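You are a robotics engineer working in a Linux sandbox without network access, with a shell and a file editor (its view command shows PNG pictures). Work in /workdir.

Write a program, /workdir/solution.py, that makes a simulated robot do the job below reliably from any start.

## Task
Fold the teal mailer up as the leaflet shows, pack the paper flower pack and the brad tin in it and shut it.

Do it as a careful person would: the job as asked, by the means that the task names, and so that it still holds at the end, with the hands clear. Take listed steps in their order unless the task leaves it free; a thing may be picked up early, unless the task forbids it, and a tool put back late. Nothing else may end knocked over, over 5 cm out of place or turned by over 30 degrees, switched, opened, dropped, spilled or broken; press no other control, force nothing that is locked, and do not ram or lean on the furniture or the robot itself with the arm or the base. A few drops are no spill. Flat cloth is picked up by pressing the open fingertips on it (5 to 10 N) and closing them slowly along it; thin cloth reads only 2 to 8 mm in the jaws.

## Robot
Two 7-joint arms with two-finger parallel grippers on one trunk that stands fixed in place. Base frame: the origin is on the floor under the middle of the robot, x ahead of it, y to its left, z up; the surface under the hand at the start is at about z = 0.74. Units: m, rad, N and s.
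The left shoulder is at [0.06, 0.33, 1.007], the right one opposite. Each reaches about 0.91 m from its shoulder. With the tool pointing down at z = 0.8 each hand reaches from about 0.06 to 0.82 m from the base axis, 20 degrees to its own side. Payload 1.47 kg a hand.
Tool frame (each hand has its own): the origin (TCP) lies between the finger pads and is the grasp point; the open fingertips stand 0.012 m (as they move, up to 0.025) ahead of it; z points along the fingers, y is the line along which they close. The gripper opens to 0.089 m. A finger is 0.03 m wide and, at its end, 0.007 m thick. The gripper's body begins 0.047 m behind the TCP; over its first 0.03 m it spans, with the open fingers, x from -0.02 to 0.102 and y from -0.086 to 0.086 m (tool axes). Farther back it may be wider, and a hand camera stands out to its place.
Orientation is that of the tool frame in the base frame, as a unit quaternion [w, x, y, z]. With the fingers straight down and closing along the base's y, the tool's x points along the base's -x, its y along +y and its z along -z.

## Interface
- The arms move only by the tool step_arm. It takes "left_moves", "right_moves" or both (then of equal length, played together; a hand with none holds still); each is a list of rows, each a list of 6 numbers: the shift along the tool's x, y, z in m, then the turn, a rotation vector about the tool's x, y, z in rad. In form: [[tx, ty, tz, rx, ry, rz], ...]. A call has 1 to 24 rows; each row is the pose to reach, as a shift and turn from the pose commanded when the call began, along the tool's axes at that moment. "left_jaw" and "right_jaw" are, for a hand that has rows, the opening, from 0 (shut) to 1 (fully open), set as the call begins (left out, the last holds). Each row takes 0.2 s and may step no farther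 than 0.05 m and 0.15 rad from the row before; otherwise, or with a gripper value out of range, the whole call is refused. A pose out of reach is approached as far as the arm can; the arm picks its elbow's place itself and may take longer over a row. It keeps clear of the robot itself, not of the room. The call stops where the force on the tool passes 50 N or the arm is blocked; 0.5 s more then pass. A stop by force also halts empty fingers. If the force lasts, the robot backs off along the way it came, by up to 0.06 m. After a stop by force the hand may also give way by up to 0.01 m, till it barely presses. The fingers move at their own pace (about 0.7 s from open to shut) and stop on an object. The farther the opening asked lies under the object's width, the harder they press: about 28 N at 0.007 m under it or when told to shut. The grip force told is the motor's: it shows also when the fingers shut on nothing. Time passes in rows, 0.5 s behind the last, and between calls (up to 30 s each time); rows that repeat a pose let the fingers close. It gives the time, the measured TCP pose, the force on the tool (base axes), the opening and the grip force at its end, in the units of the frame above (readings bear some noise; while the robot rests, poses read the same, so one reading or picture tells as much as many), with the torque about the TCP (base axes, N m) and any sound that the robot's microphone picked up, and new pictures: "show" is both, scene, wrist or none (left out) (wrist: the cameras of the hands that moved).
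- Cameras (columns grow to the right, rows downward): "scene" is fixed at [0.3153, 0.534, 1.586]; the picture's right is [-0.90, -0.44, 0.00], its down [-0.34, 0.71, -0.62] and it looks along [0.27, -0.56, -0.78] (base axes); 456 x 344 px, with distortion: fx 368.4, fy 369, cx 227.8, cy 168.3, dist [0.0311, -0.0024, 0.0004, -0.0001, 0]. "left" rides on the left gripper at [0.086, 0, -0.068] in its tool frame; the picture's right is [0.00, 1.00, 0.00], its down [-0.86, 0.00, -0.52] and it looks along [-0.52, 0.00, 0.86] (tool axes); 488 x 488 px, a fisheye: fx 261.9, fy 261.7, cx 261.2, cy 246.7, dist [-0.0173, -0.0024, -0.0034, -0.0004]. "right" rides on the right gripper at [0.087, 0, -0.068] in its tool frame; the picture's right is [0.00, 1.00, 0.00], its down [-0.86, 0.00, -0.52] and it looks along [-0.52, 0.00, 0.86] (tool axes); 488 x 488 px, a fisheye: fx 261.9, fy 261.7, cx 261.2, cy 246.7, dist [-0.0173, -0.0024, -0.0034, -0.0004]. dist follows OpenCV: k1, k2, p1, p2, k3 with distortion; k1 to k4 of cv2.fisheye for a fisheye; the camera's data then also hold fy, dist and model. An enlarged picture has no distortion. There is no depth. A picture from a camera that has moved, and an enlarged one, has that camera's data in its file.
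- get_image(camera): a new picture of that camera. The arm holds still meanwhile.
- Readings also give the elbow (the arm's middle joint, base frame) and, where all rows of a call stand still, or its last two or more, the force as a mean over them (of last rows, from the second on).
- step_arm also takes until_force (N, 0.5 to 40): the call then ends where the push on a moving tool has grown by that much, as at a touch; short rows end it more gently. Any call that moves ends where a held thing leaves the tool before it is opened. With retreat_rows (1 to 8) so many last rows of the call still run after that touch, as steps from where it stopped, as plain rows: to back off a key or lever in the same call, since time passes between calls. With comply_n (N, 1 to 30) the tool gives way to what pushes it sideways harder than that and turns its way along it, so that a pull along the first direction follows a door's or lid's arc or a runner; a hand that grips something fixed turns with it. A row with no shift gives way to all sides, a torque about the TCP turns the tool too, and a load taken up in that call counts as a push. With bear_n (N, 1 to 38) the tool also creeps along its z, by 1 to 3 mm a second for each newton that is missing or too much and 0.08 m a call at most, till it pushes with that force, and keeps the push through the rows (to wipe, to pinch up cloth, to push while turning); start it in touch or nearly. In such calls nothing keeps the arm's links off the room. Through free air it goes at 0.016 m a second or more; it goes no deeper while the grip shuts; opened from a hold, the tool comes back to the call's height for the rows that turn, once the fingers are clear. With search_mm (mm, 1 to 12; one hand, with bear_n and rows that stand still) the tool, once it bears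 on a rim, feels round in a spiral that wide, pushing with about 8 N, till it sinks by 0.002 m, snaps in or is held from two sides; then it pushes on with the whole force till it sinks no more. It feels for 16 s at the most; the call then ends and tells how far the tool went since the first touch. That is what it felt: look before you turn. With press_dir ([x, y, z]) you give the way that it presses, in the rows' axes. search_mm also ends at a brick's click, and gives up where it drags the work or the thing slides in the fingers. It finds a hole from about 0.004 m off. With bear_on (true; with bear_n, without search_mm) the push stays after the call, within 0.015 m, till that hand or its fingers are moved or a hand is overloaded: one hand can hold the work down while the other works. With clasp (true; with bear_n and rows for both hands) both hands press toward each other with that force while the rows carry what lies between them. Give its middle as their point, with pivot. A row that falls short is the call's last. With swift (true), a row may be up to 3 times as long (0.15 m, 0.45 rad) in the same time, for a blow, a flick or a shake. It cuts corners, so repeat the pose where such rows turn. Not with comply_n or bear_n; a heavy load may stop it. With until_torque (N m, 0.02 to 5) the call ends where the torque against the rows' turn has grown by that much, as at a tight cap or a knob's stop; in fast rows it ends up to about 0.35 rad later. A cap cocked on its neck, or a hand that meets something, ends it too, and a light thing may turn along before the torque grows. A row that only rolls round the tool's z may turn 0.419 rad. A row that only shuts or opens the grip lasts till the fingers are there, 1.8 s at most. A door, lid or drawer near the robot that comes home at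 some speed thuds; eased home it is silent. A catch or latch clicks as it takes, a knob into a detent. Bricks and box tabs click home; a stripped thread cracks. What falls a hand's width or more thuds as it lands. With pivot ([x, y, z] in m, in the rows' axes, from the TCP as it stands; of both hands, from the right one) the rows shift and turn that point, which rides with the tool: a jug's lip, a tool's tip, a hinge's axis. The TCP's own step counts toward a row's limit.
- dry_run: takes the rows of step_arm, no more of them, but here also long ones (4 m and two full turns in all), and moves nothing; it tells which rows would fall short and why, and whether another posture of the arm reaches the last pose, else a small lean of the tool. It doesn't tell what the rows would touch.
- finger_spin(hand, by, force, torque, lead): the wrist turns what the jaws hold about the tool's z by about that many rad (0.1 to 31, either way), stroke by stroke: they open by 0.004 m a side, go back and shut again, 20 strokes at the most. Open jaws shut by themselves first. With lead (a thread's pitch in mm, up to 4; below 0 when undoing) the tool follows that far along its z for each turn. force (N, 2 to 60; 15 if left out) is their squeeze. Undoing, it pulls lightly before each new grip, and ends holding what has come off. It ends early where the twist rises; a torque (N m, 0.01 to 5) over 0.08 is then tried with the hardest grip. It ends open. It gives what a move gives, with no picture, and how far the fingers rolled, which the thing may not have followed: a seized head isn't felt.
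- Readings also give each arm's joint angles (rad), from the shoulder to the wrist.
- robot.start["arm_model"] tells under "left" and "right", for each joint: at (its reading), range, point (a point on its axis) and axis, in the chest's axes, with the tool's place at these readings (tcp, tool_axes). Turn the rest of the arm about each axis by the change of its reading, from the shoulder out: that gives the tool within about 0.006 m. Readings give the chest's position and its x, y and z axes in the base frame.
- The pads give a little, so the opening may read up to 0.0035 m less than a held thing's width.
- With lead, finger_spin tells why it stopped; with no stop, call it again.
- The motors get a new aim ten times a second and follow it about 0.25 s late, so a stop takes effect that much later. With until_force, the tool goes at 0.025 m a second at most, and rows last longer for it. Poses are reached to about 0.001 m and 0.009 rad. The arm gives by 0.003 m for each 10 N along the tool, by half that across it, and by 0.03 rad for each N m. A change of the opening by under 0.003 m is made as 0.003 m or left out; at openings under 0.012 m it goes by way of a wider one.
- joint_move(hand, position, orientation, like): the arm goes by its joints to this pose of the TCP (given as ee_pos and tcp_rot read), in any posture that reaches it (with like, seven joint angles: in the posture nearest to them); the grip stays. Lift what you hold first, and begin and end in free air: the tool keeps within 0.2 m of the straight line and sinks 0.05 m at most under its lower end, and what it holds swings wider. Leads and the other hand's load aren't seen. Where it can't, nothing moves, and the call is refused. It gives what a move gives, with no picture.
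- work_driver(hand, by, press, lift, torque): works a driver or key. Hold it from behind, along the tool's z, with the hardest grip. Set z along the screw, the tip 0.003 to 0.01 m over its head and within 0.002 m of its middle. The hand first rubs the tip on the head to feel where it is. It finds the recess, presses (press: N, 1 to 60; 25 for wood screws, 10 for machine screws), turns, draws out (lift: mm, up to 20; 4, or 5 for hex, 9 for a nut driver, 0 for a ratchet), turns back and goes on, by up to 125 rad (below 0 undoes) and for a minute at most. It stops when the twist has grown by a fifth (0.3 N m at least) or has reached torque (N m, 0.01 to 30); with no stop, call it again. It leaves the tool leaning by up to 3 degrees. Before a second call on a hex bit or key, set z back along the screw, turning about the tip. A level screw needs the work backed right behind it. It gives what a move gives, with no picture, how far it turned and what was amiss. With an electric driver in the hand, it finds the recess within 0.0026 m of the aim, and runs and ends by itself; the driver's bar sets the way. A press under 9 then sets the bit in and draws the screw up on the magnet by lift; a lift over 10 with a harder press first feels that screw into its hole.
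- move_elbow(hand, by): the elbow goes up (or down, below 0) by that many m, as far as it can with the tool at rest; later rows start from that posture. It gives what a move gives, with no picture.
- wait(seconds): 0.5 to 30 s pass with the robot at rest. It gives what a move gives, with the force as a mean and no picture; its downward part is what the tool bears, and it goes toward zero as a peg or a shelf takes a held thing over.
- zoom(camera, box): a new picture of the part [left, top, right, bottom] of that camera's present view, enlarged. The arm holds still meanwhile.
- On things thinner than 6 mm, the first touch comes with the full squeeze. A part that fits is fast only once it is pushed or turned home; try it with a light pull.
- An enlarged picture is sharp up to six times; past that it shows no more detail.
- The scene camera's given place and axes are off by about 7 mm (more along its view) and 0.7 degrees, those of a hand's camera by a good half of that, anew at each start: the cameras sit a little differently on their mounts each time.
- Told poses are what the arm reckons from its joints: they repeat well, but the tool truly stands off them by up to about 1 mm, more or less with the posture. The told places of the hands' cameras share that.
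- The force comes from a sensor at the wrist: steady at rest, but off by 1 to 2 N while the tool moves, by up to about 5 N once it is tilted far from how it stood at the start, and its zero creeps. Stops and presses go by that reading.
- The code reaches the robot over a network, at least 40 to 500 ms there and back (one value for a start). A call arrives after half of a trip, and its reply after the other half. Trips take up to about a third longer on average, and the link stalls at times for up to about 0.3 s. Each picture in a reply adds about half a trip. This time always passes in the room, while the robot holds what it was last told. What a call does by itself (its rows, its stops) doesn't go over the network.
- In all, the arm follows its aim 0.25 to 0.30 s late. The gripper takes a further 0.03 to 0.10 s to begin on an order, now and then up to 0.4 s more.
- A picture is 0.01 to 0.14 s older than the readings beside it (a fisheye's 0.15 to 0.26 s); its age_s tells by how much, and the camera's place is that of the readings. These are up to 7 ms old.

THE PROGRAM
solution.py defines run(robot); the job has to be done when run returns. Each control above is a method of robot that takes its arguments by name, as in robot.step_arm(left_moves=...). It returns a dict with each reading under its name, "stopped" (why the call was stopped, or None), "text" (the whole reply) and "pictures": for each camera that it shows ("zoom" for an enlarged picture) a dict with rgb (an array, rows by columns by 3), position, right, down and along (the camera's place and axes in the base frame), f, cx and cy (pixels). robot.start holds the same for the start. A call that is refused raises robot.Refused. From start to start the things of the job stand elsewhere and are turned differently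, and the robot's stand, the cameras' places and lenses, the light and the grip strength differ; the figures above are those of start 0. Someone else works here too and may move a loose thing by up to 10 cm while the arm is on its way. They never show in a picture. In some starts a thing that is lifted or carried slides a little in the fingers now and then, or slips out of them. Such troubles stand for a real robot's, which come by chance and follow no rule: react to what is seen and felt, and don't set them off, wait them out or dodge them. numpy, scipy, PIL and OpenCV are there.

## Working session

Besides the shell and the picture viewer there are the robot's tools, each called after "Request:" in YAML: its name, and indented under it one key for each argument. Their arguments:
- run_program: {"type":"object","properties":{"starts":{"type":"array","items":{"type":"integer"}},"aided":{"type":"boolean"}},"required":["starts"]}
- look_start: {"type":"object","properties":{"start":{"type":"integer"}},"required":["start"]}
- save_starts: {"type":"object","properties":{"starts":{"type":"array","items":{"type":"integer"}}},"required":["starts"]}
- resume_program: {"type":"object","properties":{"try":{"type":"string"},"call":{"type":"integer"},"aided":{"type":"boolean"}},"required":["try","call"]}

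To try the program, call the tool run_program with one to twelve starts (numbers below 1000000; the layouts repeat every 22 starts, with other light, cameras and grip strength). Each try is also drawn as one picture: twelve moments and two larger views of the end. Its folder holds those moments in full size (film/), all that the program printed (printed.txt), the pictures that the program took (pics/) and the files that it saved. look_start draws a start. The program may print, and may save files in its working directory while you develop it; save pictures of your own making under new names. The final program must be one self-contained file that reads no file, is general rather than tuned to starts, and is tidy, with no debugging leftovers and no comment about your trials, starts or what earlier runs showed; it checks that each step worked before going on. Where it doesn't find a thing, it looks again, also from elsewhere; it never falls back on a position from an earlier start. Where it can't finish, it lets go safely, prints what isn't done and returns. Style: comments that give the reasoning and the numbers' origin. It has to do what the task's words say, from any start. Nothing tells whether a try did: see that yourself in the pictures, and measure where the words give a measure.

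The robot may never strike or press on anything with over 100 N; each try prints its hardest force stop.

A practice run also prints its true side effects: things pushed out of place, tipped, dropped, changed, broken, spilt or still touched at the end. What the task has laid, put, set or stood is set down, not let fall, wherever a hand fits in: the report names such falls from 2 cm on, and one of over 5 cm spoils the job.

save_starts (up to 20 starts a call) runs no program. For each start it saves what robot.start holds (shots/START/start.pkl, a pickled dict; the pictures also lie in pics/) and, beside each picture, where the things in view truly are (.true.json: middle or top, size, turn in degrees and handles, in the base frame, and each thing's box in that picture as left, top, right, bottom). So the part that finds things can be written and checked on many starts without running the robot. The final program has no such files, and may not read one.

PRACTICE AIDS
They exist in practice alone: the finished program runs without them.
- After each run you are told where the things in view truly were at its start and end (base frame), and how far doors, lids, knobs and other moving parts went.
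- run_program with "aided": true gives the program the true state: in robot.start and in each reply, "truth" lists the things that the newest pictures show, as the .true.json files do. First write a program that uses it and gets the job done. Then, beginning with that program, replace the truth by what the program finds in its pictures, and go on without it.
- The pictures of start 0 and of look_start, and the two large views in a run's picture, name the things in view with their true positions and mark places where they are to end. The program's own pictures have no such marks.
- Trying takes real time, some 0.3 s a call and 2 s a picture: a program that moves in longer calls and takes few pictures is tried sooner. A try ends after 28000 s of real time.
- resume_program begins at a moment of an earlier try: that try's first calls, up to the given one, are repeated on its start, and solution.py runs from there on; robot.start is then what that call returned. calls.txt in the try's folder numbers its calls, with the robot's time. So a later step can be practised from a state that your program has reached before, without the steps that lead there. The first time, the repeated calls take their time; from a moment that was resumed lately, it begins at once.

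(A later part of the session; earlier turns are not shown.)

View /workdir/w/end_098.png

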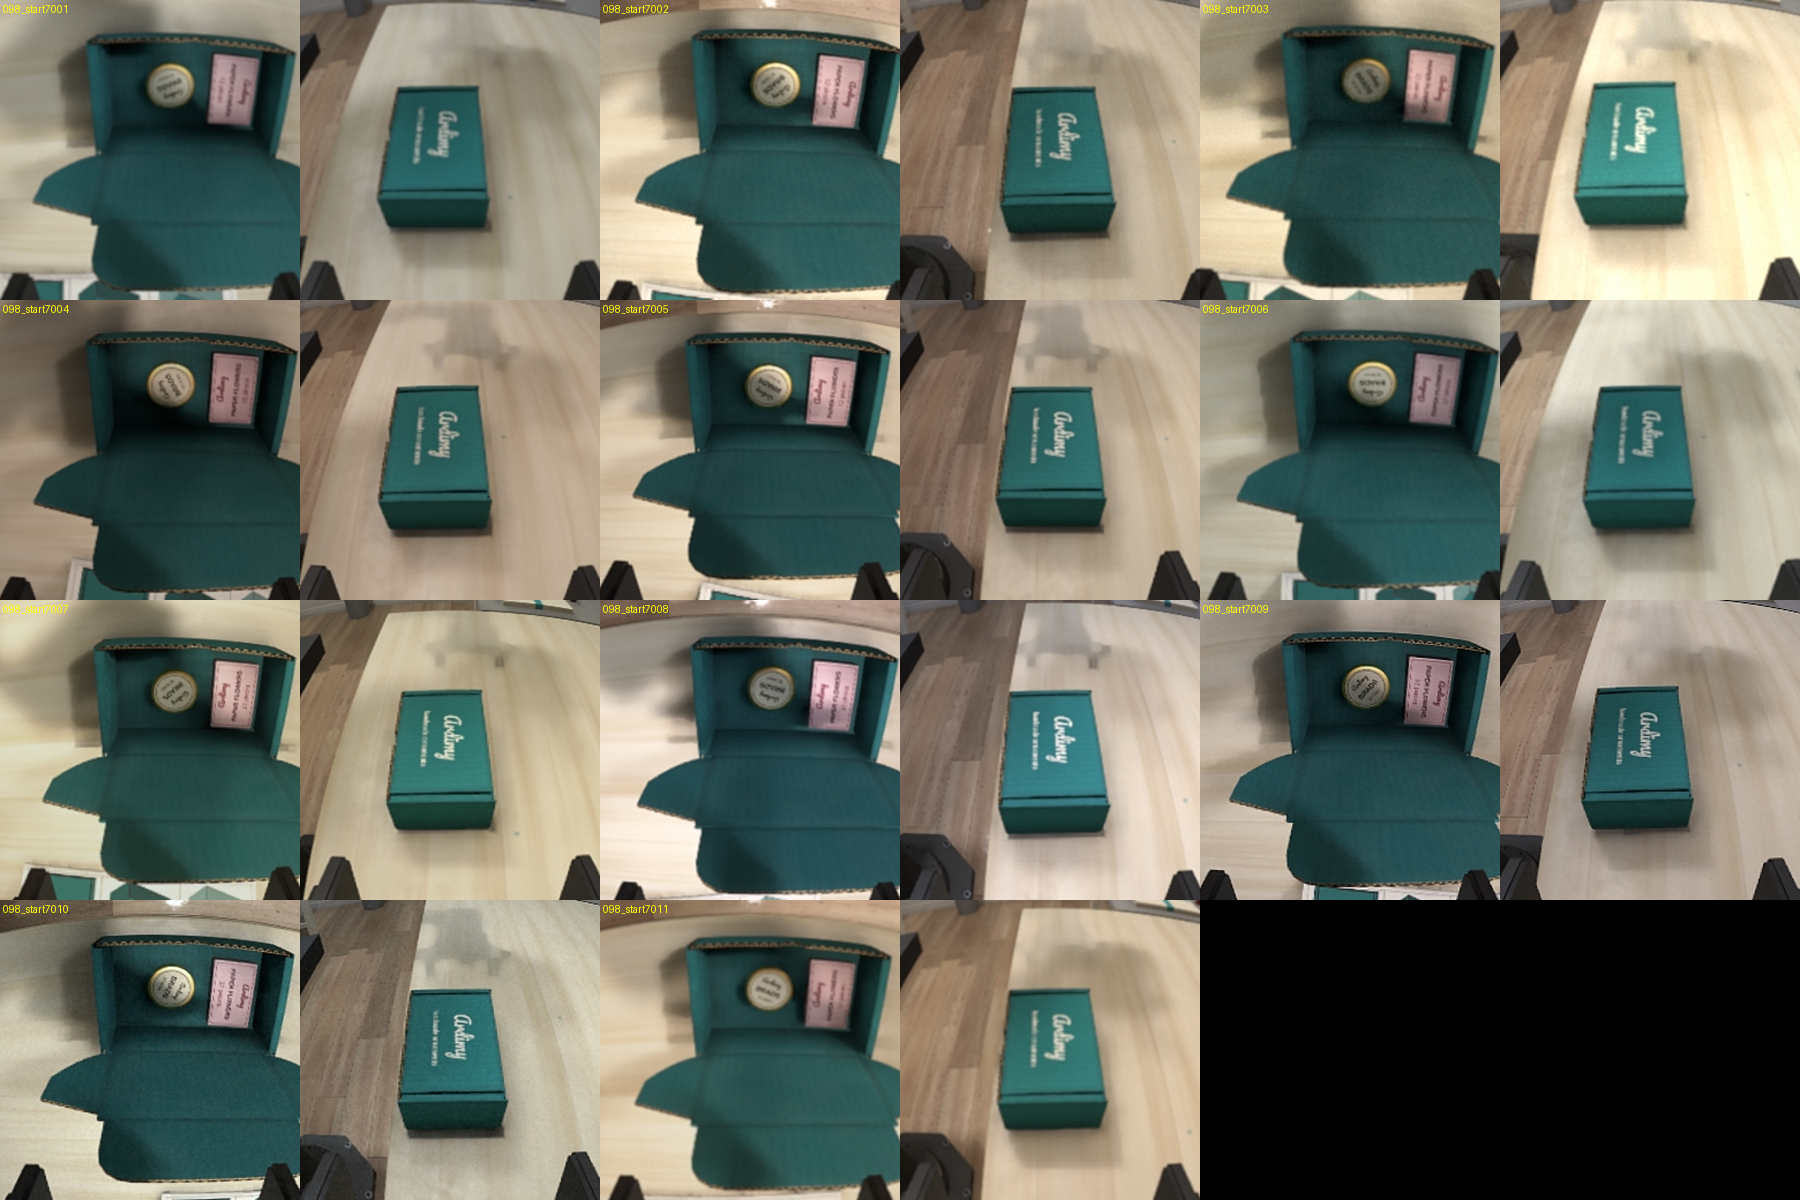

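Request:
run_program:
  starts: [7012,7013,7014,7015,7016,7017,7018,7019,7020,7021,7022]

```text
start 7012: the program ran to its end; ended at 961 s after 513 calls; force stops 0; side effects: none; picture: runs/099_start7012/film.png
truly, at the start (base frame, m): teal mailer middle [0.554, -0.067, 0.741], turned -101.0 degrees; paper flower pack middle [0.607, 0.25, 0.749], turned -109.0 degrees; teal mailer inside top [0.558, -0.068, 0.743], turned -101.0 degrees; brad tin middle [0.677, -0.317, 0.749], turned -123.0 degrees
truly, at the end (base frame, m): teal mailer left wall top middle [0.502, 0.088, 0.803], turned to 89.0 degrees (shut 90.0, open 0.0); teal mailer right wall top middle [0.506, -0.082, 0.803], turned to 87.2 degrees (shut 90.0, open 0.0); teal mailer left outer wall middle [0.502, 0.091, 0.772], turned to 89.5 degrees (shut 90.0, open 0.0); teal mailer left lid wing middle [0.503, 0.08, 0.779], turned to 88.9 degrees (shut 90.0, open 0.0); teal mailer right outer wall middle [0.506, -0.086, 0.772], turned to 89.5 degrees (shut 90.0, open 0.0); teal mailer left inner wall middle [0.502, 0.084, 0.773], turned to 90.3 degrees (shut 90.0, open 0.0); teal mailer right lid wing middle [0.506, -0.075, 0.779], turned to 89.0 degrees (shut 90.0, open 0.0); teal mailer right inner wall middle [0.506, -0.079, 0.773], turned to 92.1 degrees (shut 90.0, open 0.0); teal mailer lid middle [0.504, 0.003, 0.801], turned to 90.0 degrees (shut 90.0, open 0.0); teal mailer back wall middle [0.557, 0.004, 0.772], turned to 91.3 degrees (shut 90.0, open 0.0); teal mailer tuck flap middle [0.453, 0.002, 0.773], turned to 89.7 degrees (shut 90.0, open 0.0); teal mailer front wall middle [0.45, 0.002, 0.772], turned to 89.1 degrees (shut 90.0, open 0.0)
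truly, parts that move: teal mailer right inner wall turns from 90 (shut) to 0 (open) degrees: 0 at the start, 0 to 109.3 on the way, 92.1 at the end; teal mailer right wall top turns from 90 (shut) to 0 (open) degrees: 0 at the start, 0 to 98.8 on the way, 87.2 at the end; teal mailer right front ear turns from 90 (shut) to 0 (open) degrees: -0 at the start, -0 to 172 on the way, 89.5 at the end; teal mailer right outer wall turns from 90 (shut) to 0 (open) degrees: -0 at the start, -0 to 90.4 on the way, 89.5 at the end; teal mailer right back ear turns from 90 (shut) to 0 (open) degrees: 0 at the start, 0 to 172 on the way, 89.5 at the end; teal mailer left inner wall turns from 90 (shut) to 0 (open) degrees: 0 at the start, 0 to 108.5 on the way, 90.3 at the end; teal mailer front wall turns from 90 (shut) to 0 (open) degrees: 0 at the start, -0.1 to 94.7 on the way, 89.1 at the end; teal mailer left front ear turns from 90 (shut) to 0 (open) degrees: -0 at the start, -0 to 172 on the way, 89.5 at the end

start 7013: the program ran to its end; ended at 1162 s after 559 calls; force stops 0; side effects: none; picture: runs/099_start7013/film.png
truly, at the start (base frame, m): teal mailer middle [0.564, -0.209, 0.741], turned -72.0 degrees; paper flower pack middle [0.541, 0.163, 0.749], turned 57.0 degrees; teal mailer inside top [0.568, -0.208, 0.743], turned -72.0 degrees; brad tin middle [0.546, -0.395, 0.749], turned -18.0 degrees; teal mailer left inner wall middle [0.508, -0.032, 0.741], turned to 0.0 degrees (shut 90.0, open 0.0); teal mailer left wall top middle [0.518, -0.064, 0.741], turned to 0.0 degrees (shut 90.0, open 0.0); teal mailer left outer wall middle [0.528, -0.096, 0.741], turned to -0.0 degrees (shut 90.0, open 0.0); teal mailer left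 front ear middle [0.453, -0.131, 0.741], turned to -0.0 degrees (shut 90.0, open 0.0); teal mailer left back ear middle [0.61, -0.081, 0.741], turned to 0.0 degrees (shut 90.0, open 0.0); teal mailer right front ear middle [0.519, -0.338, 0.741], turned to -0.0 degrees (shut 90.0, open 0.0); teal mailer left lid wing middle [0.693, -0.064, 0.741], turned to 0.0 degrees (shut 90.0, open 0.0); teal mailer front wall middle [0.485, -0.235, 0.741], turned to 0.0 degrees (shut 90.0, open 0.0); teal mailer right wall top middle [0.611, -0.355, 0.741], turned to 0.0 degrees (shut 90.0, open 0.0); teal mailer right inner wall middle [0.621, -0.386, 0.741], turned to 0.0 degrees (shut 90.0, open 0.0); teal mailer right outer wall middle [0.601, -0.322, 0.741], turned to -0.0 degrees (shut 90.0, open 0.0); teal mailer back wall middle [0.645, -0.183, 0.741], turned to -0.0 degrees (shut 90.0, open 0.0)
truly, at the end (base frame, m): teal mailer right wall top middle [0.494, -0.087, 0.803], turned to 88.8 degrees (shut 90.0, open 0.0); teal mailer left wall top middle [0.49, 0.084, 0.803], turned to 88.1 degrees (shut 90.0, open 0.0); teal mailer right outer wall middle [0.494, -0.09, 0.772], turned to 89.5 degrees (shut 90.0, open 0.0); teal mailer right lid wing middle [0.494, -0.079, 0.779], turned to 88.9 degrees (shut 90.0, open 0.0); teal mailer left outer wall middle [0.49, 0.087, 0.772], turned to 89.5 degrees (shut 90.0, open 0.0); teal mailer right inner wall middle [0.494, -0.083, 0.773], turned to 90.5 degrees (shut 90.0, open 0.0); teal mailer left lid wing middle [0.491, 0.076, 0.779], turned to 88.9 degrees (shut 90.0, open 0.0); teal mailer left inner wall middle [0.491, 0.08, 0.773], turned to 91.2 degrees (shut 90.0, open 0.0); teal mailer lid middle [0.492,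 -0.001, 0.801], turned to 90.3 degrees (shut 90.0, open 0.0); teal mailer back wall middle [0.545, 0.0, 0.772], turned to 91.3 degrees (shut 90.0, open 0.0); teal mailer front wall middle [0.438, -0.002, 0.772], turned to 89.1 degrees (shut 90.0, open 0.0)
truly, parts that move: teal mailer left inner wall turns from 90 (shut) to 0 (open) degrees: 0 at the start, 0 to 108.8 on the way, 91.2 at the end; teal mailer left wall top turns from 90 (shut) to 0 (open) degrees: 0 at the start, 0 to 99 on the way, 88.1 at the end; teal mailer left outer wall turns from 90 (shut) to 0 (open) degrees: -0 at the start, -1.3 to 90.4 on the way, 89.5 at the end; teal mailer left front ear turns from 90 (shut) to 0 (open) degrees: -0 at the start, -0 to 172 on the way, 89.5 at the end; teal mailer left back ear turns from 90 (shut) to 0 (open) degrees: 0 at the start, -0.4 to 172 on the way, 89.5 at the end; teal mailer right front ear turns from 90 (shut) to 0 (open) degrees: -0 at the start, -0 to 172 on the way, 89.5 at the end; teal mailer left lid wing turns from 90 (shut) to 0 (open) degrees: 0 at the start, -0.2 to 92.5 on the way, 88.9 at the end; teal mailer front wall turns from 90 (shut) to 0 (open) degrees: 0 at the start, 0 to 90.5 on the way, 89.1 at the end
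paper flower pack packed: the left jaws hold 38.1 mm instead of 46

start 7014: the program ran to its end; ended at 1049 s after 513 calls; force stops 0; side effects: none; picture: runs/099_start7014/film.png
truly, at the start (base frame, m): teal mailer middle [0.517, 0.052, 0.741], turned -97.0 degrees; paper flower pack middle [0.622, 0.33, 0.749], turned -96.0 degrees; teal mailer inside top [0.521, 0.052, 0.743], turned -97.0 degrees; brad tin middle [0.558, -0.286, 0.749], turned -112.0 degrees; teal mailer right inner wall middle [0.495, -0.133, 0.741], turned to 0.0 degrees (shut 90.0, open 0.0); teal mailer right wall top middle [0.499, -0.099, 0.741], turned to 0.0 degrees (shut 90.0, open 0.0); teal mailer right outer wall middle [0.503, -0.066, 0.741], turned to -0.0 degrees (shut 90.0, open 0.0); teal mailer left inner wall middle [0.54, 0.237, 0.741], turned to 0.0 degrees (shut 90.0, open 0.0); teal mailer left wall top middle [0.536, 0.204, 0.741], turned to 0.0 degrees (shut 90.0, open 0.0); teal mailer left front ear middle [0.449, 0.17, 0.741], turned to -0.0 degrees (shut 90.0, open 0.0); teal mailer right front ear middle [0.422, -0.045, 0.741], turned to -0.0 degrees (shut 90.0, open 0.0); teal mailer left outer wall middle [0.532, 0.17, 0.741], turned to -0.0 degrees (shut 90.0, open 0.0); teal mailer right back ear middle [0.586, -0.065, 0.741], turned to 0.0 degrees (shut 90.0, open 0.0); teal mailer left back ear middle [0.612, 0.15, 0.741], turned to 0.0 degrees (shut 90.0, open 0.0); teal mailer front wall middle [0.434, 0.062, 0.741], turned to 0.0 degrees (shut 90.0, open 0.0); teal mailer right lid wing middle [0.671, -0.067, 0.741], turned to 0.0 degrees (shut 90.0, open 0.0)
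truly, at the end (base frame, m): teal mailer right wall top middle [0.495, -0.087, 0.803], turned to 89.1 degrees (shut 90.0, open 0.0); teal mailer left wall top middle [0.495, 0.083, 0.803], turned to 88.7 degrees (shut 90.0, open 0.0); teal mailer right outer wall middle [0.495, -0.091, 0.772], turned to 89.5 degrees (shut 90.0, open 0.0); teal mailer right lid wing middle [0.495, -0.079, 0.78], turned to 88.9 degrees (shut 90.0, open 0.0); teal mailer left outer wall middle [0.495, 0.086, 0.772], turned to 89.5 degrees (shut 90.0, open 0.0); teal mailer left lid wing middle [0.495, 0.075, 0.78], turned to 88.9 degrees (shut 90.0, open 0.0); teal mailer right inner wall middle [0.495, -0.083, 0.773], turned to 90.2 degrees (shut 90.0, open 0.0); teal mailer left inner wall middle [0.495, 0.079, 0.773], turned to 90.6 degrees (shut 90.0, open 0.0); teal mailer lid middle [0.495, -0.002, 0.802], turned to 89.4 degrees (shut 90.0, open 0.0); teal mailer back wall middle [0.548, -0.002, 0.772], turned to 91.3 degrees (shut 90.0, open 0.0); teal mailer front wall middle [0.441, -0.002, 0.772], turned to 89.1 degrees (shut 90.0, open 0.0)
truly, parts that move: teal mailer right inner wall turns from 90 (shut) to 0 (open) degrees: 0 at the start, 0 to 99.9 on the way, 90.2 at the end; teal mailer right wall top turns from 90 (shut) to 0 (open) degrees: 0 at the start, 0 to 97.8 on the way, 89.1 at the end; teal mailer right outer wall turns from 90 (shut) to 0 (open) degrees: -0 at the start, -0 to 90.4 on the way, 89.5 at the end; teal mailer left inner wall turns from 90 (shut) to 0 (open) degrees: 0 at the start, 0 to 109.9 on the way, 90.6 at the end; teal mailer left wall top turns from 90 (shut) to 0 (open) degrees: 0 at the start, 0 to 99.2 on the way, 88.7 at the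 end; teal mailer left front ear turns from 90 (shut) to 0 (open) degrees: -0 at the start, -0 to 172 on the way, 89.5 at the end; teal mailer right front ear turns from 90 (shut) to 0 (open) degrees: -0 at the start, -0 to 172 on the way, 89.5 at the end; teal mailer left outer wall turns from 90 (shut) to 0 (open) degrees: -0 at the start, -1.1 to 90.4 on the way, 89.5 at the end

start 7015: the program ran to its end; ended at 1018 s after 516 calls; force stops 1, the hardest at 50 N; side effects: none; picture: runs/099_start7015/film.png
truly, at the start (base frame, m): teal mailer middle [0.613, 0.073, 0.741], turned -68.0 degrees; paper flower pack middle [0.646, 0.316, 0.749], turned -109.0 degrees; teal mailer inside top [0.617, 0.074, 0.743], turned -68.0 degrees; brad tin middle [0.66, -0.322, 0.749], turned -154.0 degrees; teal mailer left inner wall middle [0.544, 0.245, 0.741], turned to 0.0 degrees (shut 90.0, open 0.0); teal mailer left wall top middle [0.557, 0.215, 0.741], turned to 0.0 degrees (shut 90.0, open 0.0); teal mailer left outer wall middle [0.569, 0.183, 0.741], turned to -0.0 degrees (shut 90.0, open 0.0); teal mailer right front ear middle [0.577, -0.059, 0.741], turned to -0.0 degrees (shut 90.0, open 0.0); teal mailer left front ear middle [0.496, 0.143, 0.741], turned to -0.0 degrees (shut 90.0, open 0.0); teal mailer left back ear middle [0.65, 0.204, 0.741], turned to 0.0 degrees (shut 90.0, open 0.0); teal mailer front wall middle [0.536, 0.042, 0.741], turned to 0.0 degrees (shut 90.0, open 0.0); teal mailer right outer wall middle [0.658, -0.038, 0.741], turned to -0.0 degrees (shut 90.0, open 0.0); teal mailer right wall top middle [0.67, -0.069, 0.741], turned to 0.0 degrees (shut 90.0, open 0.0); teal mailer right inner wall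 middle [0.682, -0.1, 0.741], turned to 0.0 degrees (shut 90.0, open 0.0); teal mailer left lid wing middle [0.731, 0.227, 0.741], turned to 0.0 degrees (shut 90.0, open 0.0); teal mailer back wall middle [0.692, 0.104, 0.741], turned to -0.0 degrees (shut 90.0, open 0.0)
truly, at the end (base frame, m): teal mailer left wall top middle [0.502, 0.086, 0.802], turned to 92.9 degrees (shut 90.0, open 0.0); teal mailer right wall top middle [0.506, -0.084, 0.802], turned to 91.3 degrees (shut 90.0, open 0.0); teal mailer left outer wall middle [0.502, 0.089, 0.772], turned to 89.6 degrees (shut 90.0, open 0.0); teal mailer left lid wing middle [0.503, 0.078, 0.779], turned to 88.9 degrees (shut 90.0, open 0.0); teal mailer right outer wall middle [0.507, -0.088, 0.772], turned to 89.5 degrees (shut 90.0, open 0.0); teal mailer right lid wing middle [0.507, -0.076, 0.779], turned to 88.9 degrees (shut 90.0, open 0.0); teal mailer left inner wall middle [0.502, 0.082, 0.772], turned to 86.4 degrees (shut 90.0, open 0.0); teal mailer right inner wall middle [0.506, -0.08, 0.772], turned to 88.0 degrees (shut 90.0, open 0.0); teal mailer lid middle [0.505, 0.001, 0.802], turned to 89.6 degrees (shut 90.0, open 0.0); teal mailer back wall middle [0.557, 0.002, 0.772], turned to 91.3 degrees (shut 90.0, open 0.0); teal mailer front wall middle [0.45, 0.0, 0.772], turned to 89.1 degrees (shut 90.0, open 0.0)
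truly, parts that move: teal mailer left inner wall turns from 90 (shut) to 0 (open) degrees: 0 at the start, 0 to 99.9 on the way, 86.4 at the end; teal mailer left wall top turns from 90 (shut) to 0 (open) degrees: 0 at the start, 0 to 99 on the way, 92.9 at the end; teal mailer left outer wall turns from 90 (shut) to 0 (open) degrees: -0 at the start, -1.2 to 90.4 on the way, 89.6 at the end; teal mailer right front ear turns from 90 (shut) to 0 (open) degrees: -0 at the start, -0 to 172 on the way, 89.5 at the end; teal mailer left front ear turns from 90 (shut) to 0 (open) degrees: -0 at the start, -0 to 172 on the way, 89.5 at the end; teal mailer left back ear turns from 90 (shut) to 0 (open) degrees: 0 at the start, -0.2 to 172 on the way, 89.5 at the end; teal mailer front wall turns from 90 (shut) to 0 (open) degrees: 0 at the start, -0.1 to 95.6 on the way, 89.1 at the end; teal mailer right outer wall turns from 90 (shut) to 0 (open) degrees: -0 at the start, -0 to 90.4 on the way, 89.5 at the end
front wall up: stopped in row 3 (right hand): the force on the tool passed its limit at 50 N (the readings are from after the stop); the commanded pose is now the measured one

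start 7016: the program ran to its end; ended at 1018 s after 530 calls; force stops 0; side effects: none; picture: runs/099_start7016/film.png
truly, at the start (base frame, m): teal mailer middle [0.488, -0.071, 0.741], turned -91.0 degrees; paper flower pack middle [0.5, 0.263, 0.749], turned 114.0 degrees; teal mailer inside top [0.492, -0.071, 0.743], turned -91.0 degrees; brad tin middle [0.573, -0.391, 0.749], turned -13.0 degrees; teal mailer left inner wall middle [0.492, 0.115, 0.741], turned to 0.0 degrees (shut 90.0, open 0.0); teal mailer left wall top middle [0.491, 0.082, 0.741], turned to 0.0 degrees (shut 90.0, open 0.0); teal mailer left front ear middle [0.407, 0.039, 0.741], turned to -0.0 degrees (shut 90.0, open 0.0); teal mailer left outer wall middle [0.49, 0.048, 0.741], turned to -0.0 degrees (shut 90.0, open 0.0); teal mailer left back ear middle [0.573, 0.036, 0.741], turned to 0.0 degrees (shut 90.0, open 0.0); teal mailer front wall middle [0.404, -0.069, 0.741], turned to 0.0 degrees (shut 90.0, open 0.0); teal mailer left lid wing middle [0.657, 0.025, 0.741], turned to 0.0 degrees (shut 90.0, open 0.0); teal mailer back wall middle [0.572, -0.073, 0.741], turned to -0.0 degrees (shut 90.0, open 0.0); teal mailer lid middle [0.654, -0.075, 0.741], turned to -0.0 degrees (shut 90.0, open 0.0)
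truly, at the end (base frame, m): teal mailer right wall top middle [0.496, -0.085, 0.803], turned to 88.7 degrees (shut 90.0, open 0.0); teal mailer left wall top middle [0.495, 0.085, 0.802], turned to 91.4 degrees (shut 90.0, open 0.0); teal mailer left outer wall middle [0.495, 0.089, 0.772], turned to 89.5 degrees (shut 90.0, open 0.0); teal mailer right outer wall middle [0.496, -0.088, 0.772], turned to 89.5 degrees (shut 90.0, open 0.0); teal mailer left lid wing middle [0.495, 0.078, 0.779], turned to 88.9 degrees (shut 90.0, open 0.0); teal mailer right lid wing middle [0.496, -0.077, 0.779], turned to 88.9 degrees (shut 90.0, open 0.0); teal mailer right inner wall middle [0.496, -0.081, 0.773], turned to 90.6 degrees (shut 90.0, open 0.0); teal mailer left inner wall middle [0.495, 0.082, 0.772], turned to 88.0 degrees (shut 90.0, open 0.0); teal mailer lid middle [0.496, 0.0, 0.801], turned to 89.9 degrees (shut 90.0, open 0.0); teal mailer back wall middle [0.548, 0.001, 0.772], turned to 91.2 degrees (shut 90.0, open 0.0); teal mailer front wall middle [0.442, 0.0, 0.772], turned to 89.1 degrees (shut 90.0, open 0.0); mailer leaflet middle [0.883, -0.026, 0.873], turned -91.0 degrees
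truly, parts that move: teal mailer left inner wall turns from 90 (shut) to 0 (open) degrees: 0 at the start, 0 to 108.9 on the way, 88 at the end; teal mailer left wall top turns from 90 (shut) to 0 (open) degrees: 0 at the start, 0 to 99.2 on the way, 91.4 at the end; teal mailer left front ear turns from 90 (shut) to 0 (open) degrees: -0 at the start, -0.1 to 172 on the way, 89.5 at the end; teal mailer left outer wall turns from 90 (shut) to 0 (open) degrees: -0 at the start, -1.2 to 90.4 on the way, 89.5 at the end; teal mailer left back ear turns from 90 (shut) to 0 (open) degrees: 0 at the start, -0.4 to 172 on the way, 89.5 at the end; teal mailer front wall turns from 90 (shut) to 0 (open) degrees: 0 at the start, -0.1 to 90.6 on the way, 89.1 at the end; teal mailer left lid wing turns from 90 (shut) to 0 (open) degrees: 0 at the start, -0.2 to 91.1 on the way, 88.9 at the end; teal mailer back wall turns from 90 (shut) to 0 (open) degrees: -0 at the start, -0 to 136.7 on the way, 91.2 at the end

start 7017: the program ran to its end; ended at 915 s after 532 calls; force stops 0; side effects: none; picture: runs/099_start7017/film.png
truly, at the start (base frame, m): teal mailer middle [0.531, -0.203, 0.741], turned -129.0 degrees; paper flower pack middle [0.49, 0.183, 0.749], turned 43.0 degrees; teal mailer inside top [0.534, -0.206, 0.743], turned -129.0 degrees; brad tin middle [0.563, -0.444, 0.749], turned 137.0 degrees; teal mailer right inner wall middle [0.414, -0.348, 0.741], turned to 0.0 degrees (shut 90.0, open 0.0); teal mailer right wall top middle [0.435, -0.322, 0.741], turned to 0.0 degrees (shut 90.0, open 0.0); teal mailer right back ear middle [0.527, -0.339, 0.741], turned to 0.0 degrees (shut 90.0, open 0.0); teal mailer right outer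 wall middle [0.456, -0.296, 0.741], turned to -0.0 degrees (shut 90.0, open 0.0); teal mailer right lid wing middle [0.598, -0.385, 0.741], turned to 0.0 degrees (shut 90.0, open 0.0); teal mailer right front ear middle [0.398, -0.236, 0.741], turned to -0.0 degrees (shut 90.0, open 0.0); teal mailer back wall middle [0.596, -0.256, 0.741], turned to -0.0 degrees (shut 90.0, open 0.0); teal mailer lid middle [0.66, -0.308, 0.741], turned to -0.0 degrees (shut 90.0, open 0.0); teal mailer left front ear middle [0.534, -0.067, 0.741], turned to -0.0 degrees (shut 90.0, open 0.0); teal mailer tuck flap middle [0.721, -0.357, 0.741], turned to -0.0 degrees (shut 90.0, open 0.0); teal mailer front wall middle [0.466, -0.151, 0.741], turned to 0.0 degrees (shut 90.0, open 0.0); teal mailer left outer wall middle [0.605, -0.111, 0.741], turned to -0.0 degrees (shut 90.0, open 0.0)
truly, at the end (base frame, m): teal mailer left wall top middle [0.492, 0.088, 0.803], turned to 88.7 degrees (shut 90.0, open 0.0); teal mailer right wall top middle [0.494, -0.082, 0.803], turned to 87.7 degrees (shut 90.0, open 0.0); teal mailer left outer wall middle [0.492, 0.092, 0.772], turned to 89.5 degrees (shut 90.0, open 0.0); teal mailer left lid wing middle [0.492, 0.081, 0.779], turned to 88.9 degrees (shut 90.0, open 0.0); teal mailer right outer wall middle [0.494, -0.085, 0.772], turned to 89.5 degrees (shut 90.0, open 0.0); teal mailer left inner wall middle [0.492, 0.085, 0.773], turned to 90.7 degrees (shut 90.0, open 0.0); teal mailer right lid wing middle [0.494, -0.074, 0.779], turned to 88.9 degrees (shut 90.0, open 0.0); teal mailer right inner wall middle [0.494, -0.078, 0.773], turned to 91.7 degrees (shut 90.0, open 0.0); teal mailer lid middle [0.493, 0.003, 0.801],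 turned to 90.0 degrees (shut 90.0, open 0.0); teal mailer back wall middle [0.546, 0.004, 0.772], turned to 91.3 degrees (shut 90.0, open 0.0); teal mailer front wall middle [0.439, 0.002, 0.772], turned to 89.1 degrees (shut 90.0, open 0.0)
truly, parts that move: teal mailer right inner wall turns from 90 (shut) to 0 (open) degrees: 0 at the start, 0 to 109 on the way, 91.7 at the end; teal mailer right wall top turns from 90 (shut) to 0 (open) degrees: 0 at the start, 0 to 98.9 on the way, 87.7 at the end; teal mailer right back ear turns from 90 (shut) to 0 (open) degrees: 0 at the start, 0 to 172 on the way, 89.5 at the end; teal mailer right outer wall turns from 90 (shut) to 0 (open) degrees: -0 at the start, -0 to 90.4 on the way, 89.5 at the end; teal mailer right lid wing turns from 90 (shut) to 0 (open) degrees: 0 at the start, 0 to 91.7 on the way, 88.9 at the end; teal mailer right front ear turns from 90 (shut) to 0 (open) degrees: -0 at the start, -0 to 172 on the way, 89.5 at the end; teal mailer back wall turns from 90 (shut) to 0 (open) degrees: -0 at the start, -0 to 136.4 on the way, 91.3 at the end; teal mailer lid turns from 90 (shut) to 0 (open) degrees: -0 at the start, -0 to 90 on the way, 90 at the end

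start 7018: the program ran to its end; ended at 987 s after 529 calls; force stops 0; side effects: none; picture: runs/099_start7018/film.png
truly, at the start (base frame, m): teal mailer middle [0.506, -0.006, 0.741], turned -128.0 degrees; paper flower pack middle [0.597, 0.325, 0.749], turned 5.0 degrees; teal mailer inside top [0.509, -0.009, 0.743], turned -128.0 degrees; brad tin middle [0.549, -0.319, 0.749], turned -174.0 degrees; teal mailer right inner wall middle [0.391, -0.153, 0.741], turned to 0.0 degrees (shut 90.0, open 0.0); teal mailer right wall top middle [0.412, -0.127, 0.741], turned to 0.0 degrees (shut 90.0, open 0.0); teal mailer right outer wall middle [0.433, -0.1, 0.741], turned to -0.0 degrees (shut 90.0, open 0.0); teal mailer right back ear middle [0.504, -0.143, 0.741], turned to 0.0 degrees (shut 90.0, open 0.0); teal mailer right front ear middle [0.374, -0.041, 0.741], turned to -0.0 degrees (shut 90.0, open 0.0); teal mailer right lid wing middle [0.576, -0.187, 0.741], turned to 0.0 degrees (shut 90.0, open 0.0); teal mailer back wall middle [0.572, -0.058, 0.741], turned to -0.0 degrees (shut 90.0, open 0.0); teal mailer lid middle [0.637, -0.108, 0.741], turned to -0.0 degrees (shut 90.0, open 0.0); teal mailer front wall middle [0.44, 0.045, 0.741], turned to 0.0 degrees (shut 90.0, open 0.0); teal mailer left front ear middle [0.507, 0.13, 0.741], turned to -0.0 degrees (shut 90.0, open 0.0); teal mailer tuck flap middle [0.699, -0.157, 0.741], turned to -0.0 degrees (shut 90.0, open 0.0); teal mailer left outer wall middle [0.579, 0.088, 0.741], turned to -0.0 degrees (shut 90.0, open 0.0)
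truly, at the end (base frame, m): teal mailer right wall top middle [0.489, -0.086, 0.803], turned to 87.5 degrees (shut 90.0, open 0.0); teal mailer left wall top middle [0.491, 0.084, 0.803], turned to 89.3 degrees (shut 90.0, open 0.0); teal mailer right outer wall middle [0.489, -0.09, 0.772], turned to 89.5 degrees (shut 90.0, open 0.0); teal mailer right lid wing middle [0.49, -0.078, 0.779], turned to 88.9 degrees (shut 90.0, open 0.0); teal mailer left outer wall middle [0.491, 0.087, 0.772], turned to 89.5 degrees (shut 90.0, open 0.0); teal mailer right inner wall middle [0.49, -0.082, 0.773], turned to 91.9 degrees (shut 90.0, open 0.0); teal mailer left lid wing middle [0.492, 0.076, 0.779], turned to 88.9 degrees (shut 90.0, open 0.0); teal mailer left inner wall middle [0.491, 0.08, 0.773], turned to 90.1 degrees (shut 90.0, open 0.0); teal mailer lid middle [0.491, -0.001, 0.801], turned to 90.3 degrees (shut 90.0, open 0.0); teal mailer back wall middle [0.543, -0.002, 0.772], turned to 91.3 degrees (shut 90.0, open 0.0); teal mailer front wall middle [0.436, 0.0, 0.772], turned to 89.1 degrees (shut 90.0, open 0.0)
truly, parts that move: teal mailer right inner wall turns from 90 (shut) to 0 (open) degrees: 0 at the start, 0 to 109.7 on the way, 91.9 at the end; teal mailer right wall top turns from 90 (shut) to 0 (open) degrees: 0 at the start, 0 to 98.6 on the way, 87.5 at the end; teal mailer right outer wall turns from 90 (shut) to 0 (open) degrees: -0 at the start, -0 to 90.4 on the way, 89.5 at the end; teal mailer right back ear turns from 90 (shut) to 0 (open) degrees: 0 at the start, 0 to 172 on the way, 89.5 at the end; teal mailer right front ear turns from 90 (shut) to 0 (open) degrees: -0 at the start, -0 to 172 on the way, 89.5 at the end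; teal mailer right lid wing turns from 90 (shut) to 0 (open) degrees: 0 at the start, -0.4 to 92.7 on the way, 88.9 at the end; teal mailer back wall turns from 90 (shut) to 0 (open) degrees: -0 at the start, -0 to 136.4 on the way, 91.3 at the end; teal mailer lid turns from 90 (shut) to 0 (open) degrees: -0 at the start, -0 to 90.3 on the way, 90.3 at the end

start 7019: the program ran to its end; ended at 1098 s after 515 calls; force stops 0; side effects: none; picture: runs/099_start7019/film.png
truly, at the start (base frame, m): teal mailer middle [0.594, -0.073, 0.741], turned -82.0 degrees; paper flower pack middle [0.668, 0.239, 0.749], turned -163.0 degrees; teal mailer inside top [0.598, -0.072, 0.743], turned -82.0 degrees; brad tin middle [0.671, -0.35, 0.749], turned 155.0 degrees; teal mailer right inner wall middle [0.621, -0.257, 0.741], turned to 0.0 degrees (shut 90.0, open 0.0); teal mailer right wall top middle [0.616, -0.224, 0.741], turned to 0.0 degrees (shut 90.0, open 0.0); teal mailer right front ear middle [0.528, -0.192, 0.741], turned to -0.0 degrees (shut 90.0, open 0.0); teal mailer right outer wall middle [0.611, -0.19, 0.741], turned to -0.0 degrees (shut 90.0, open 0.0); teal mailer right back ear middle [0.692, -0.168, 0.741], turned to 0.0 degrees (shut 90.0, open 0.0); teal mailer front wall middle [0.511, -0.085, 0.741], turned to 0.0 degrees (shut 90.0, open 0.0); teal mailer right lid wing middle [0.774, -0.147, 0.741], turned to 0.0 degrees (shut 90.0, open 0.0); teal mailer back wall middle [0.678, -0.061, 0.741], turned to -0.0 degrees (shut 90.0, open 0.0); teal mailer lid middle [0.759, -0.049, 0.741], turned to -0.0 degrees (shut 90.0, open 0.0); teal mailer left front ear middle [0.497, 0.023, 0.741], turned to -0.0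 degrees (shut 90.0, open 0.0)
truly, at the end (base frame, m): teal mailer right wall top middle [0.509, -0.086, 0.803], turned to 90.3 degrees (shut 90.0, open 0.0); teal mailer left wall top middle [0.505, 0.084, 0.803], turned to 88.2 degrees (shut 90.0, open 0.0); teal mailer right outer wall middle [0.509, -0.089, 0.772], turned to 89.5 degrees (shut 90.0, open 0.0); teal mailer left outer wall middle [0.505, 0.088, 0.772], turned to 89.5 degrees (shut 90.0, open 0.0); teal mailer right lid wing middle [0.509, -0.078, 0.779], turned to 88.9 degrees (shut 90.0, open 0.0); teal mailer left lid wing middle [0.505, 0.076, 0.779], turned to 88.9 degrees (shut 90.0, open 0.0); teal mailer right inner wall middle [0.509, -0.082, 0.772], turned to 89.0 degrees (shut 90.0, open 0.0); teal mailer left inner wall middle [0.505, 0.08, 0.773], turned to 91.1 degrees (shut 90.0, open 0.0); teal mailer lid middle [0.507, -0.001, 0.802], turned to 89.8 degrees (shut 90.0, open 0.0); teal mailer back wall middle [0.56, 0.0, 0.772], turned to 91.2 degrees (shut 90.0, open 0.0); teal mailer front wall middle [0.453, -0.002, 0.772], turned to 89.1 degrees (shut 90.0, open 0.0)
truly, parts that move: teal mailer right inner wall turns from 90 (shut) to 0 (open) degrees: 0 at the start, 0 to 98.7 on the way, 89 at the end; teal mailer right wall top turns from 90 (shut) to 0 (open) degrees: 0 at the start, 0 to 98.9 on the way, 90.3 at the end; teal mailer right front ear turns from 90 (shut) to 0 (open) degrees: -0 at the start, -0 to 172 on the way, 89.5 at the end; teal mailer right outer wall turns from 90 (shut) to 0 (open) degrees: -0 at the start, -0 to 90.4 on the way, 89.5 at the end; teal mailer right back ear turns from 90 (shut) to 0 (open) degrees: 0 at the start, 0 to 172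 on the way, 89.5 at the end; teal mailer front wall turns from 90 (shut) to 0 (open) degrees: 0 at the start, -0.1 to 93.4 on the way, 89.1 at the end; teal mailer right lid wing turns from 90 (shut) to 0 (open) degrees: 0 at the start, 0 to 91.1 on the way, 88.9 at the end; teal mailer back wall turns from 90 (shut) to 0 (open) degrees: -0 at the start, -1 to 136.4 on the way, 91.2 at the end

start 7020: the program ran to its end; ended at 1047 s after 517 calls; force stops 0; side effects: none; picture: runs/099_start7020/film.png
truly, at the start (base frame, m): teal mailer middle [0.536, -0.095, 0.741], turned -91.0 degrees; paper flower pack middle [0.587, 0.312, 0.749], turned -121.0 degrees; teal mailer inside top [0.54, -0.095, 0.743], turned -91.0 degrees; brad tin middle [0.602, -0.366, 0.749], turned 33.0 degrees; teal mailer left inner wall middle [0.54, 0.091, 0.741], turned to 0.0 degrees (shut 90.0, open 0.0); teal mailer left front ear middle [0.456, 0.015, 0.741], turned to -0.0 degrees (shut 90.0, open 0.0); teal mailer left wall top middle [0.539, 0.057, 0.741], turned to 0.0 degrees (shut 90.0, open 0.0); teal mailer left outer wall middle [0.538, 0.024, 0.741], turned to -0.0 degrees (shut 90.0, open 0.0); teal mailer left back ear middle [0.621, 0.011, 0.741], turned to 0.0 degrees (shut 90.0, open 0.0); teal mailer front wall middle [0.452, -0.093, 0.741], turned to 0.0 degrees (shut 90.0, open 0.0); teal mailer back wall middle [0.62, -0.097, 0.741], turned to -0.0 degrees (shut 90.0, open 0.0); teal mailer left lid wing middle [0.705, 0.0, 0.741], turned to 0.0 degrees (shut 90.0, open 0.0); teal mailer right front ear middle [0.451, -0.202, 0.741], turned to -0.0 degrees (shut 90.0, open 0.0); teal mailer lid middle [0.702, -0.099, 0.741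], turned to -0.0 degrees (shut 90.0, open 0.0); teal mailer right outer wall middle [0.533, -0.214, 0.741], turned to -0.0 degrees (shut 90.0, open 0.0)
truly, at the end (base frame, m): teal mailer right wall top middle [0.497, -0.086, 0.803], turned to 88.8 degrees (shut 90.0, open 0.0); teal mailer left wall top middle [0.495, 0.084, 0.803], turned to 88.5 degrees (shut 90.0, open 0.0); teal mailer right outer wall middle [0.497, -0.09, 0.772], turned to 89.5 degrees (shut 90.0, open 0.0); teal mailer right lid wing middle [0.497, -0.079, 0.779], turned to 88.9 degrees (shut 90.0, open 0.0); teal mailer left outer wall middle [0.495, 0.087, 0.772], turned to 89.5 degrees (shut 90.0, open 0.0); teal mailer left lid wing middle [0.496, 0.076, 0.779], turned to 88.9 degrees (shut 90.0, open 0.0); teal mailer right inner wall middle [0.497, -0.083, 0.773], turned to 90.5 degrees (shut 90.0, open 0.0); teal mailer left inner wall middle [0.495, 0.08, 0.773], turned to 90.9 degrees (shut 90.0, open 0.0); teal mailer lid middle [0.496, -0.001, 0.802], turned to 89.7 degrees (shut 90.0, open 0.0); teal mailer back wall middle [0.549, -0.001, 0.772], turned to 91.2 degrees (shut 90.0, open 0.0); teal mailer front wall middle [0.442, -0.002, 0.772], turned to 89.1 degrees (shut 90.0, open 0.0)
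truly, parts that move: teal mailer left inner wall turns from 90 (shut) to 0 (open) degrees: 0 at the start, 0 to 109.4 on the way, 90.9 at the end; teal mailer left front ear turns from 90 (shut) to 0 (open) degrees: -0 at the start, -0.1 to 172 on the way, 89.5 at the end; teal mailer left wall top turns from 90 (shut) to 0 (open) degrees: 0 at the start, 0 to 99.4 on the way, 88.5 at the end; teal mailer left outer wall turns from 90 (shut) to 0 (open) degrees: -0 at the start, -1.5 to 90.4 on the way, 89.5 at the end; teal mailer left back ear turns from 90 (shut) to 0 (open) degrees: 0 at the start, -0.4 to 172 on the way, 89.5 at the end; teal mailer front wall turns from 90 (shut) to 0 (open) degrees: 0 at the start, -0.1 to 90.6 on the way, 89.1 at the end; teal mailer back wall turns from 90 (shut) to 0 (open) degrees: -0 at the start, -0 to 136.9 on the way, 91.2 at the end; teal mailer left lid wing turns from 90 (shut) to 0 (open) degrees: 0 at the start, -0.2 to 92.2 on the way, 88.9 at the end

start 7021: the program ran to its end; ended at 926 s after 512 calls; force stops 0; side effects: none; picture: runs/099_start7021/film.png
truly, at the start (base frame, m): teal mailer middle [0.556, -0.163, 0.741], turned -101.0 degrees; paper flower pack middle [0.634, 0.274, 0.749], turned -11.0 degrees; teal mailer inside top [0.56, -0.164, 0.743], turned -101.0 degrees; brad tin middle [0.655, -0.373, 0.749], turned 40.0 degrees; teal mailer right front ear middle [0.454, -0.254, 0.741], turned to -0.0 degrees (shut 90.0, open 0.0); teal mailer left front ear middle [0.495, -0.041, 0.741], turned to -0.0 degrees (shut 90.0, open 0.0); teal mailer right wall top middle [0.527, -0.314, 0.741], turned to 0.0 degrees (shut 90.0, open 0.0); teal mailer right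 outer wall middle [0.533, -0.28, 0.741], turned to -0.0 degrees (shut 90.0, open 0.0); teal mailer left inner wall middle [0.591, 0.019, 0.741], turned to 0.0 degrees (shut 90.0, open 0.0); teal mailer right inner wall middle [0.521, -0.346, 0.741], turned to 0.0 degrees (shut 90.0, open 0.0); teal mailer left wall top middle [0.585, -0.013, 0.741], turned to 0.0 degrees (shut 90.0, open 0.0); teal mailer front wall middle [0.474, -0.148, 0.741], turned to 0.0 degrees (shut 90.0, open 0.0); teal mailer left outer wall middle [0.578, -0.046, 0.741], turned to -0.0 degrees (shut 90.0, open 0.0); teal mailer right back ear middle [0.617, -0.285, 0.741], turned to 0.0 degrees (shut 90.0, open 0.0); teal mailer back wall middle [0.639, -0.179, 0.741], turned to -0.0 degrees (shut 90.0, open 0.0); teal mailer left back ear middle [0.657, -0.072, 0.741], turned to 0.0 degrees (shut 90.0, open 0.0)
truly, at the end (base frame, m): teal mailer right wall top middle [0.511, -0.087, 0.803], turned to 89.3 degrees (shut 90.0, open 0.0); teal mailer left wall top middle [0.508, 0.083, 0.802], turned to 90.6 degrees (shut 90.0, open 0.0); teal mailer right outer wall middle [0.511, -0.09, 0.772], turned to 89.5 degrees (shut 90.0, open 0.0); teal mailer right lid wing middle [0.511, -0.079, 0.779], turned to 88.9 degrees (shut 90.0, open 0.0); teal mailer left outer wall middle [0.508, 0.087, 0.772], turned to 89.5 degrees (shut 90.0, open 0.0); teal mailer left lid wing middle [0.508, 0.076, 0.779], turned to 88.9 degrees (shut 90.0, open 0.0); teal mailer right inner wall middle [0.51, -0.083, 0.773], turned to 90.1 degrees (shut 90.0, open 0.0); teal mailer left inner wall middle [0.508, 0.08, 0.772], turned to 88.7 degrees (shut 90.0, open 0.0); teal mailer lid middle [0.509, -0.002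, 0.801], turned to 89.9 degrees (shut 90.0, open 0.0); teal mailer front wall middle [0.455, -0.003, 0.772], turned to 89.1 degrees (shut 90.0, open 0.0); teal mailer back wall middle [0.562, -0.001, 0.772], turned to 91.3 degrees (shut 90.0, open 0.0)
truly, parts that move: teal mailer right front ear turns from 90 (shut) to 0 (open) degrees: -0 at the start, -0 to 172 on the way, 89.5 at the end; teal mailer left front ear turns from 90 (shut) to 0 (open) degrees: -0 at the start, -0 to 172 on the way, 89.5 at the end; teal mailer right wall top turns from 90 (shut) to 0 (open) degrees: 0 at the start, 0 to 99.2 on the way, 89.3 at the end; teal mailer right outer wall turns from 90 (shut) to 0 (open) degrees: -0 at the start, -0 to 90.4 on the way, 89.5 at the end; teal mailer left inner wall turns from 90 (shut) to 0 (open) degrees: 0 at the start, 0 to 109.6 on the way, 88.7 at the end; teal mailer right inner wall turns from 90 (shut) to 0 (open) degrees: 0 at the start, 0 to 109.3 on the way, 90.1 at the end; teal mailer left wall top turns from 90 (shut) to 0 (open) degrees: 0 at the start, 0 to 99.3 on the way, 90.6 at the end; teal mailer front wall turns from 90 (shut) to 0 (open) degrees: 0 at the start, -0.1 to 93.2 on the way, 89.1 at the end

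start 7022: the program ran to its end; ended at 904 s after 515 calls; force stops 0; side effects: none; picture: runs/099_start7022/film.png
truly, at the start (base frame, m): teal mailer middle [0.553, -0.062, 0.741], turned -104.0 degrees; paper flower pack middle [0.612, 0.23, 0.749], turned 126.0 degrees; teal mailer inside top [0.557, -0.063, 0.743], turned -104.0 degrees; brad tin middle [0.639, -0.376, 0.749], turned -65.0 degrees; teal mailer left front ear middle [0.499, 0.063, 0.741], turned to -0.0 degrees (shut 90.0, open 0.0); teal mailer left inner wall middle [0.599, 0.119, 0.741], turned to 0.0 degrees (shut 90.0, open 0.0); teal mailer left wall top middle [0.59, 0.086, 0.741], turned to 0.0 degrees (shut 90.0, open 0.0); teal mailer left outer wall middle [0.582, 0.054, 0.741], turned to -0.0 degrees (shut 90.0, open 0.0); teal mailer front wall middle [0.472, -0.041, 0.741], turned to 0.0 degrees (shut 90.0, open 0.0); teal mailer left back ear middle [0.66, 0.023, 0.741], turned to 0.0 degrees (shut 90.0, open 0.0); teal mailer right front ear middle [0.446, -0.147, 0.741], turned to -0.0 degrees (shut 90.0, open 0.0); teal mailer right inner wall middle [0.508, -0.242, 0.741], turned to 0.0 degrees (shut 90.0, open 0.0); teal mailer right wall top middle [0.516, -0.21, 0.741], turned to 0.0 degrees (shut 90.0, open 0.0); teal mailer right outer wall middle [0.524, -0.177, 0.741], turned to -0.0 degrees (shut 90.0, open 0.0); teal mailer back wall middle [0.635, -0.082, 0.741], turned to -0.0 degrees (shut 90.0, open 0.0); teal mailer right back ear middle [0.607, -0.187, 0.741], turned to 0.0 degrees (shut 90.0, open 0.0)
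truly, at the end (base frame, m): teal mailer left wall top middle [0.505, 0.086, 0.803], turned to 88.6 degrees (shut 90.0, open 0.0); teal mailer right wall top middle [0.507, -0.084, 0.803], turned to 88.9 degrees (shut 90.0, open 0.0); teal mailer left outer wall middle [0.505, 0.089, 0.772], turned to 89.5 degrees (shut 90.0, open 0.0); teal mailer right outer wall middle [0.507, -0.088, 0.772], turned to 89.5 degrees (shut 90.0, open 0.0); teal mailer left lid wing middle [0.505, 0.078, 0.779], turned to 88.9 degrees (shut 90.0, open 0.0); teal mailer right lid wing middle [0.507, -0.077, 0.779], turned to 88.9 degrees (shut 90.0, open 0.0); teal mailer left inner wall middle [0.505, 0.082, 0.773], turned to 90.7 degrees (shut 90.0, open 0.0); teal mailer right inner wall middle [0.507, -0.081, 0.773], turned to 90.4 degrees (shut 90.0, open 0.0); teal mailer lid middle [0.506, 0.001, 0.802], turned to 89.6 degrees (shut 90.0, open 0.0); teal mailer back wall middle [0.559, 0.001, 0.772], turned to 91.3 degrees (shut 90.0, open 0.0); teal mailer front wall middle [0.452, 0.0, 0.772], turned to 89.1 degrees (shut 90.0, open 0.0)
truly, parts that move: teal mailer left front ear turns from 90 (shut) to 0 (open) degrees: -0 at the start, -0 to 172 on the way, 89.5 at the end; teal mailer left inner wall turns from 90 (shut) to 0 (open) degrees: 0 at the start, 0 to 100.1 on the way, 90.7 at the end; teal mailer left wall top turns from 90 (shut) to 0 (open) degrees: 0 at the start, 0 to 99.1 on the way, 88.6 at the end; teal mailer left outer wall turns from 90 (shut) to 0 (open) degrees: -0 at the start, -1.1 to 90.4 on the way, 89.5 at the end; teal mailer front wall turns from 90 (shut) to 0 (open) degrees: 0 at the start, -0.1 to 93.6 on the way, 89.1 at the end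; teal mailer left back ear turns from 90 (shut) to 0 (open) degrees: 0 at the start, -0.4 to 172 on the way, 89.5 at the end; teal mailer right front ear turns from 90 (shut) to 0 (open) degrees: -0 at the start, -0 to 172 on the way, 89.5 at the end; teal mailer right inner wall turns from 90 (shut) to 0 (open) degrees: 0 at the start, 0 to 99.8 on the way, 90.4 at the end
```

```bash
cd /workdir && cat w/t_end.py && ls -d */*098_start7004* 2>/dev/null; ls -d *098_start7004* 2>/dev/null; find . -maxdepth 3 -name '*098_start7004*' | head
```

```text
import sys,glob,json,os
import numpy as np
from PIL import Image,ImageDraw
run=sys.argv[1]
ds=sorted(glob.glob(f'runs/{run}_*'))
cells=[]
for d in ds:
    js=sorted(glob.glob(d+'/pics/*_right.json'))
    # the look into the tray: last right-hand picture from near the middle line, looking down
    tray=None
    for j in js:
        c=json.load(open(j))
        p=c['position']
        if abs(p[1])<0.08 and p[2]>1.0: tray=j
    a=Image.open(tray[:-5]+'.png').convert('RGB').crop((130,60,390,320)).resize((300,300),Image.LANCZOS) if tray else Image.new('RGB',(300,300))
    b=Image.open(js[-1][:-5]+'.png').convert('RGB').crop((130,70,390,330)).resize((300,300),Image.LANCZOS)
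    im=Image.new('RGB',(600,300)); im.paste(a,(0,0)); im.paste(b,(300,0))
    ImageDraw.Draw(im).text((3,3),os.path.basename(d),fill=(255,255,0))
    cells.append(im)
cols=3
out=Image.new('RGB',(600*cols,300*((len(cells)+cols-1)//cols)))
for k,c in enumerate(cells): out.paste(c,(600*(k%cols),300*(k//cols)))
out.save(f'w/end_{run}.png')
runs/098_start7004
./runs/098_start7004
```

```bash
cd /workdir && python3 w/t_end.py 099 && for s in 7013 7015; do echo == $s; cat runs/099_start$s/printed.txt; done; echo == 7004; cat runs/098_start7004/printed.txt; echo; grep -n -i "stop" runs/099_start7015/calls.txt | head; head -5 runs/099_start7015/calls.txt
```

```text
== 7013
paper flower pack packed: the left jaws hold 38.1 mm instead of 46
== 7015
front wall up: stopped in row 3 (right hand): the force on the tool passed its limit at 50 N (the readings are from after the stop); the commanded pose is now the measured one
== 7004
brad tin packed: the brad tin isn't where it was

1 1.4 s move_elbow
2 2.5 s move_elbow
3 5.1 s step_arm
4 7.3 s joint_move
5 10.5 s joint_move
```

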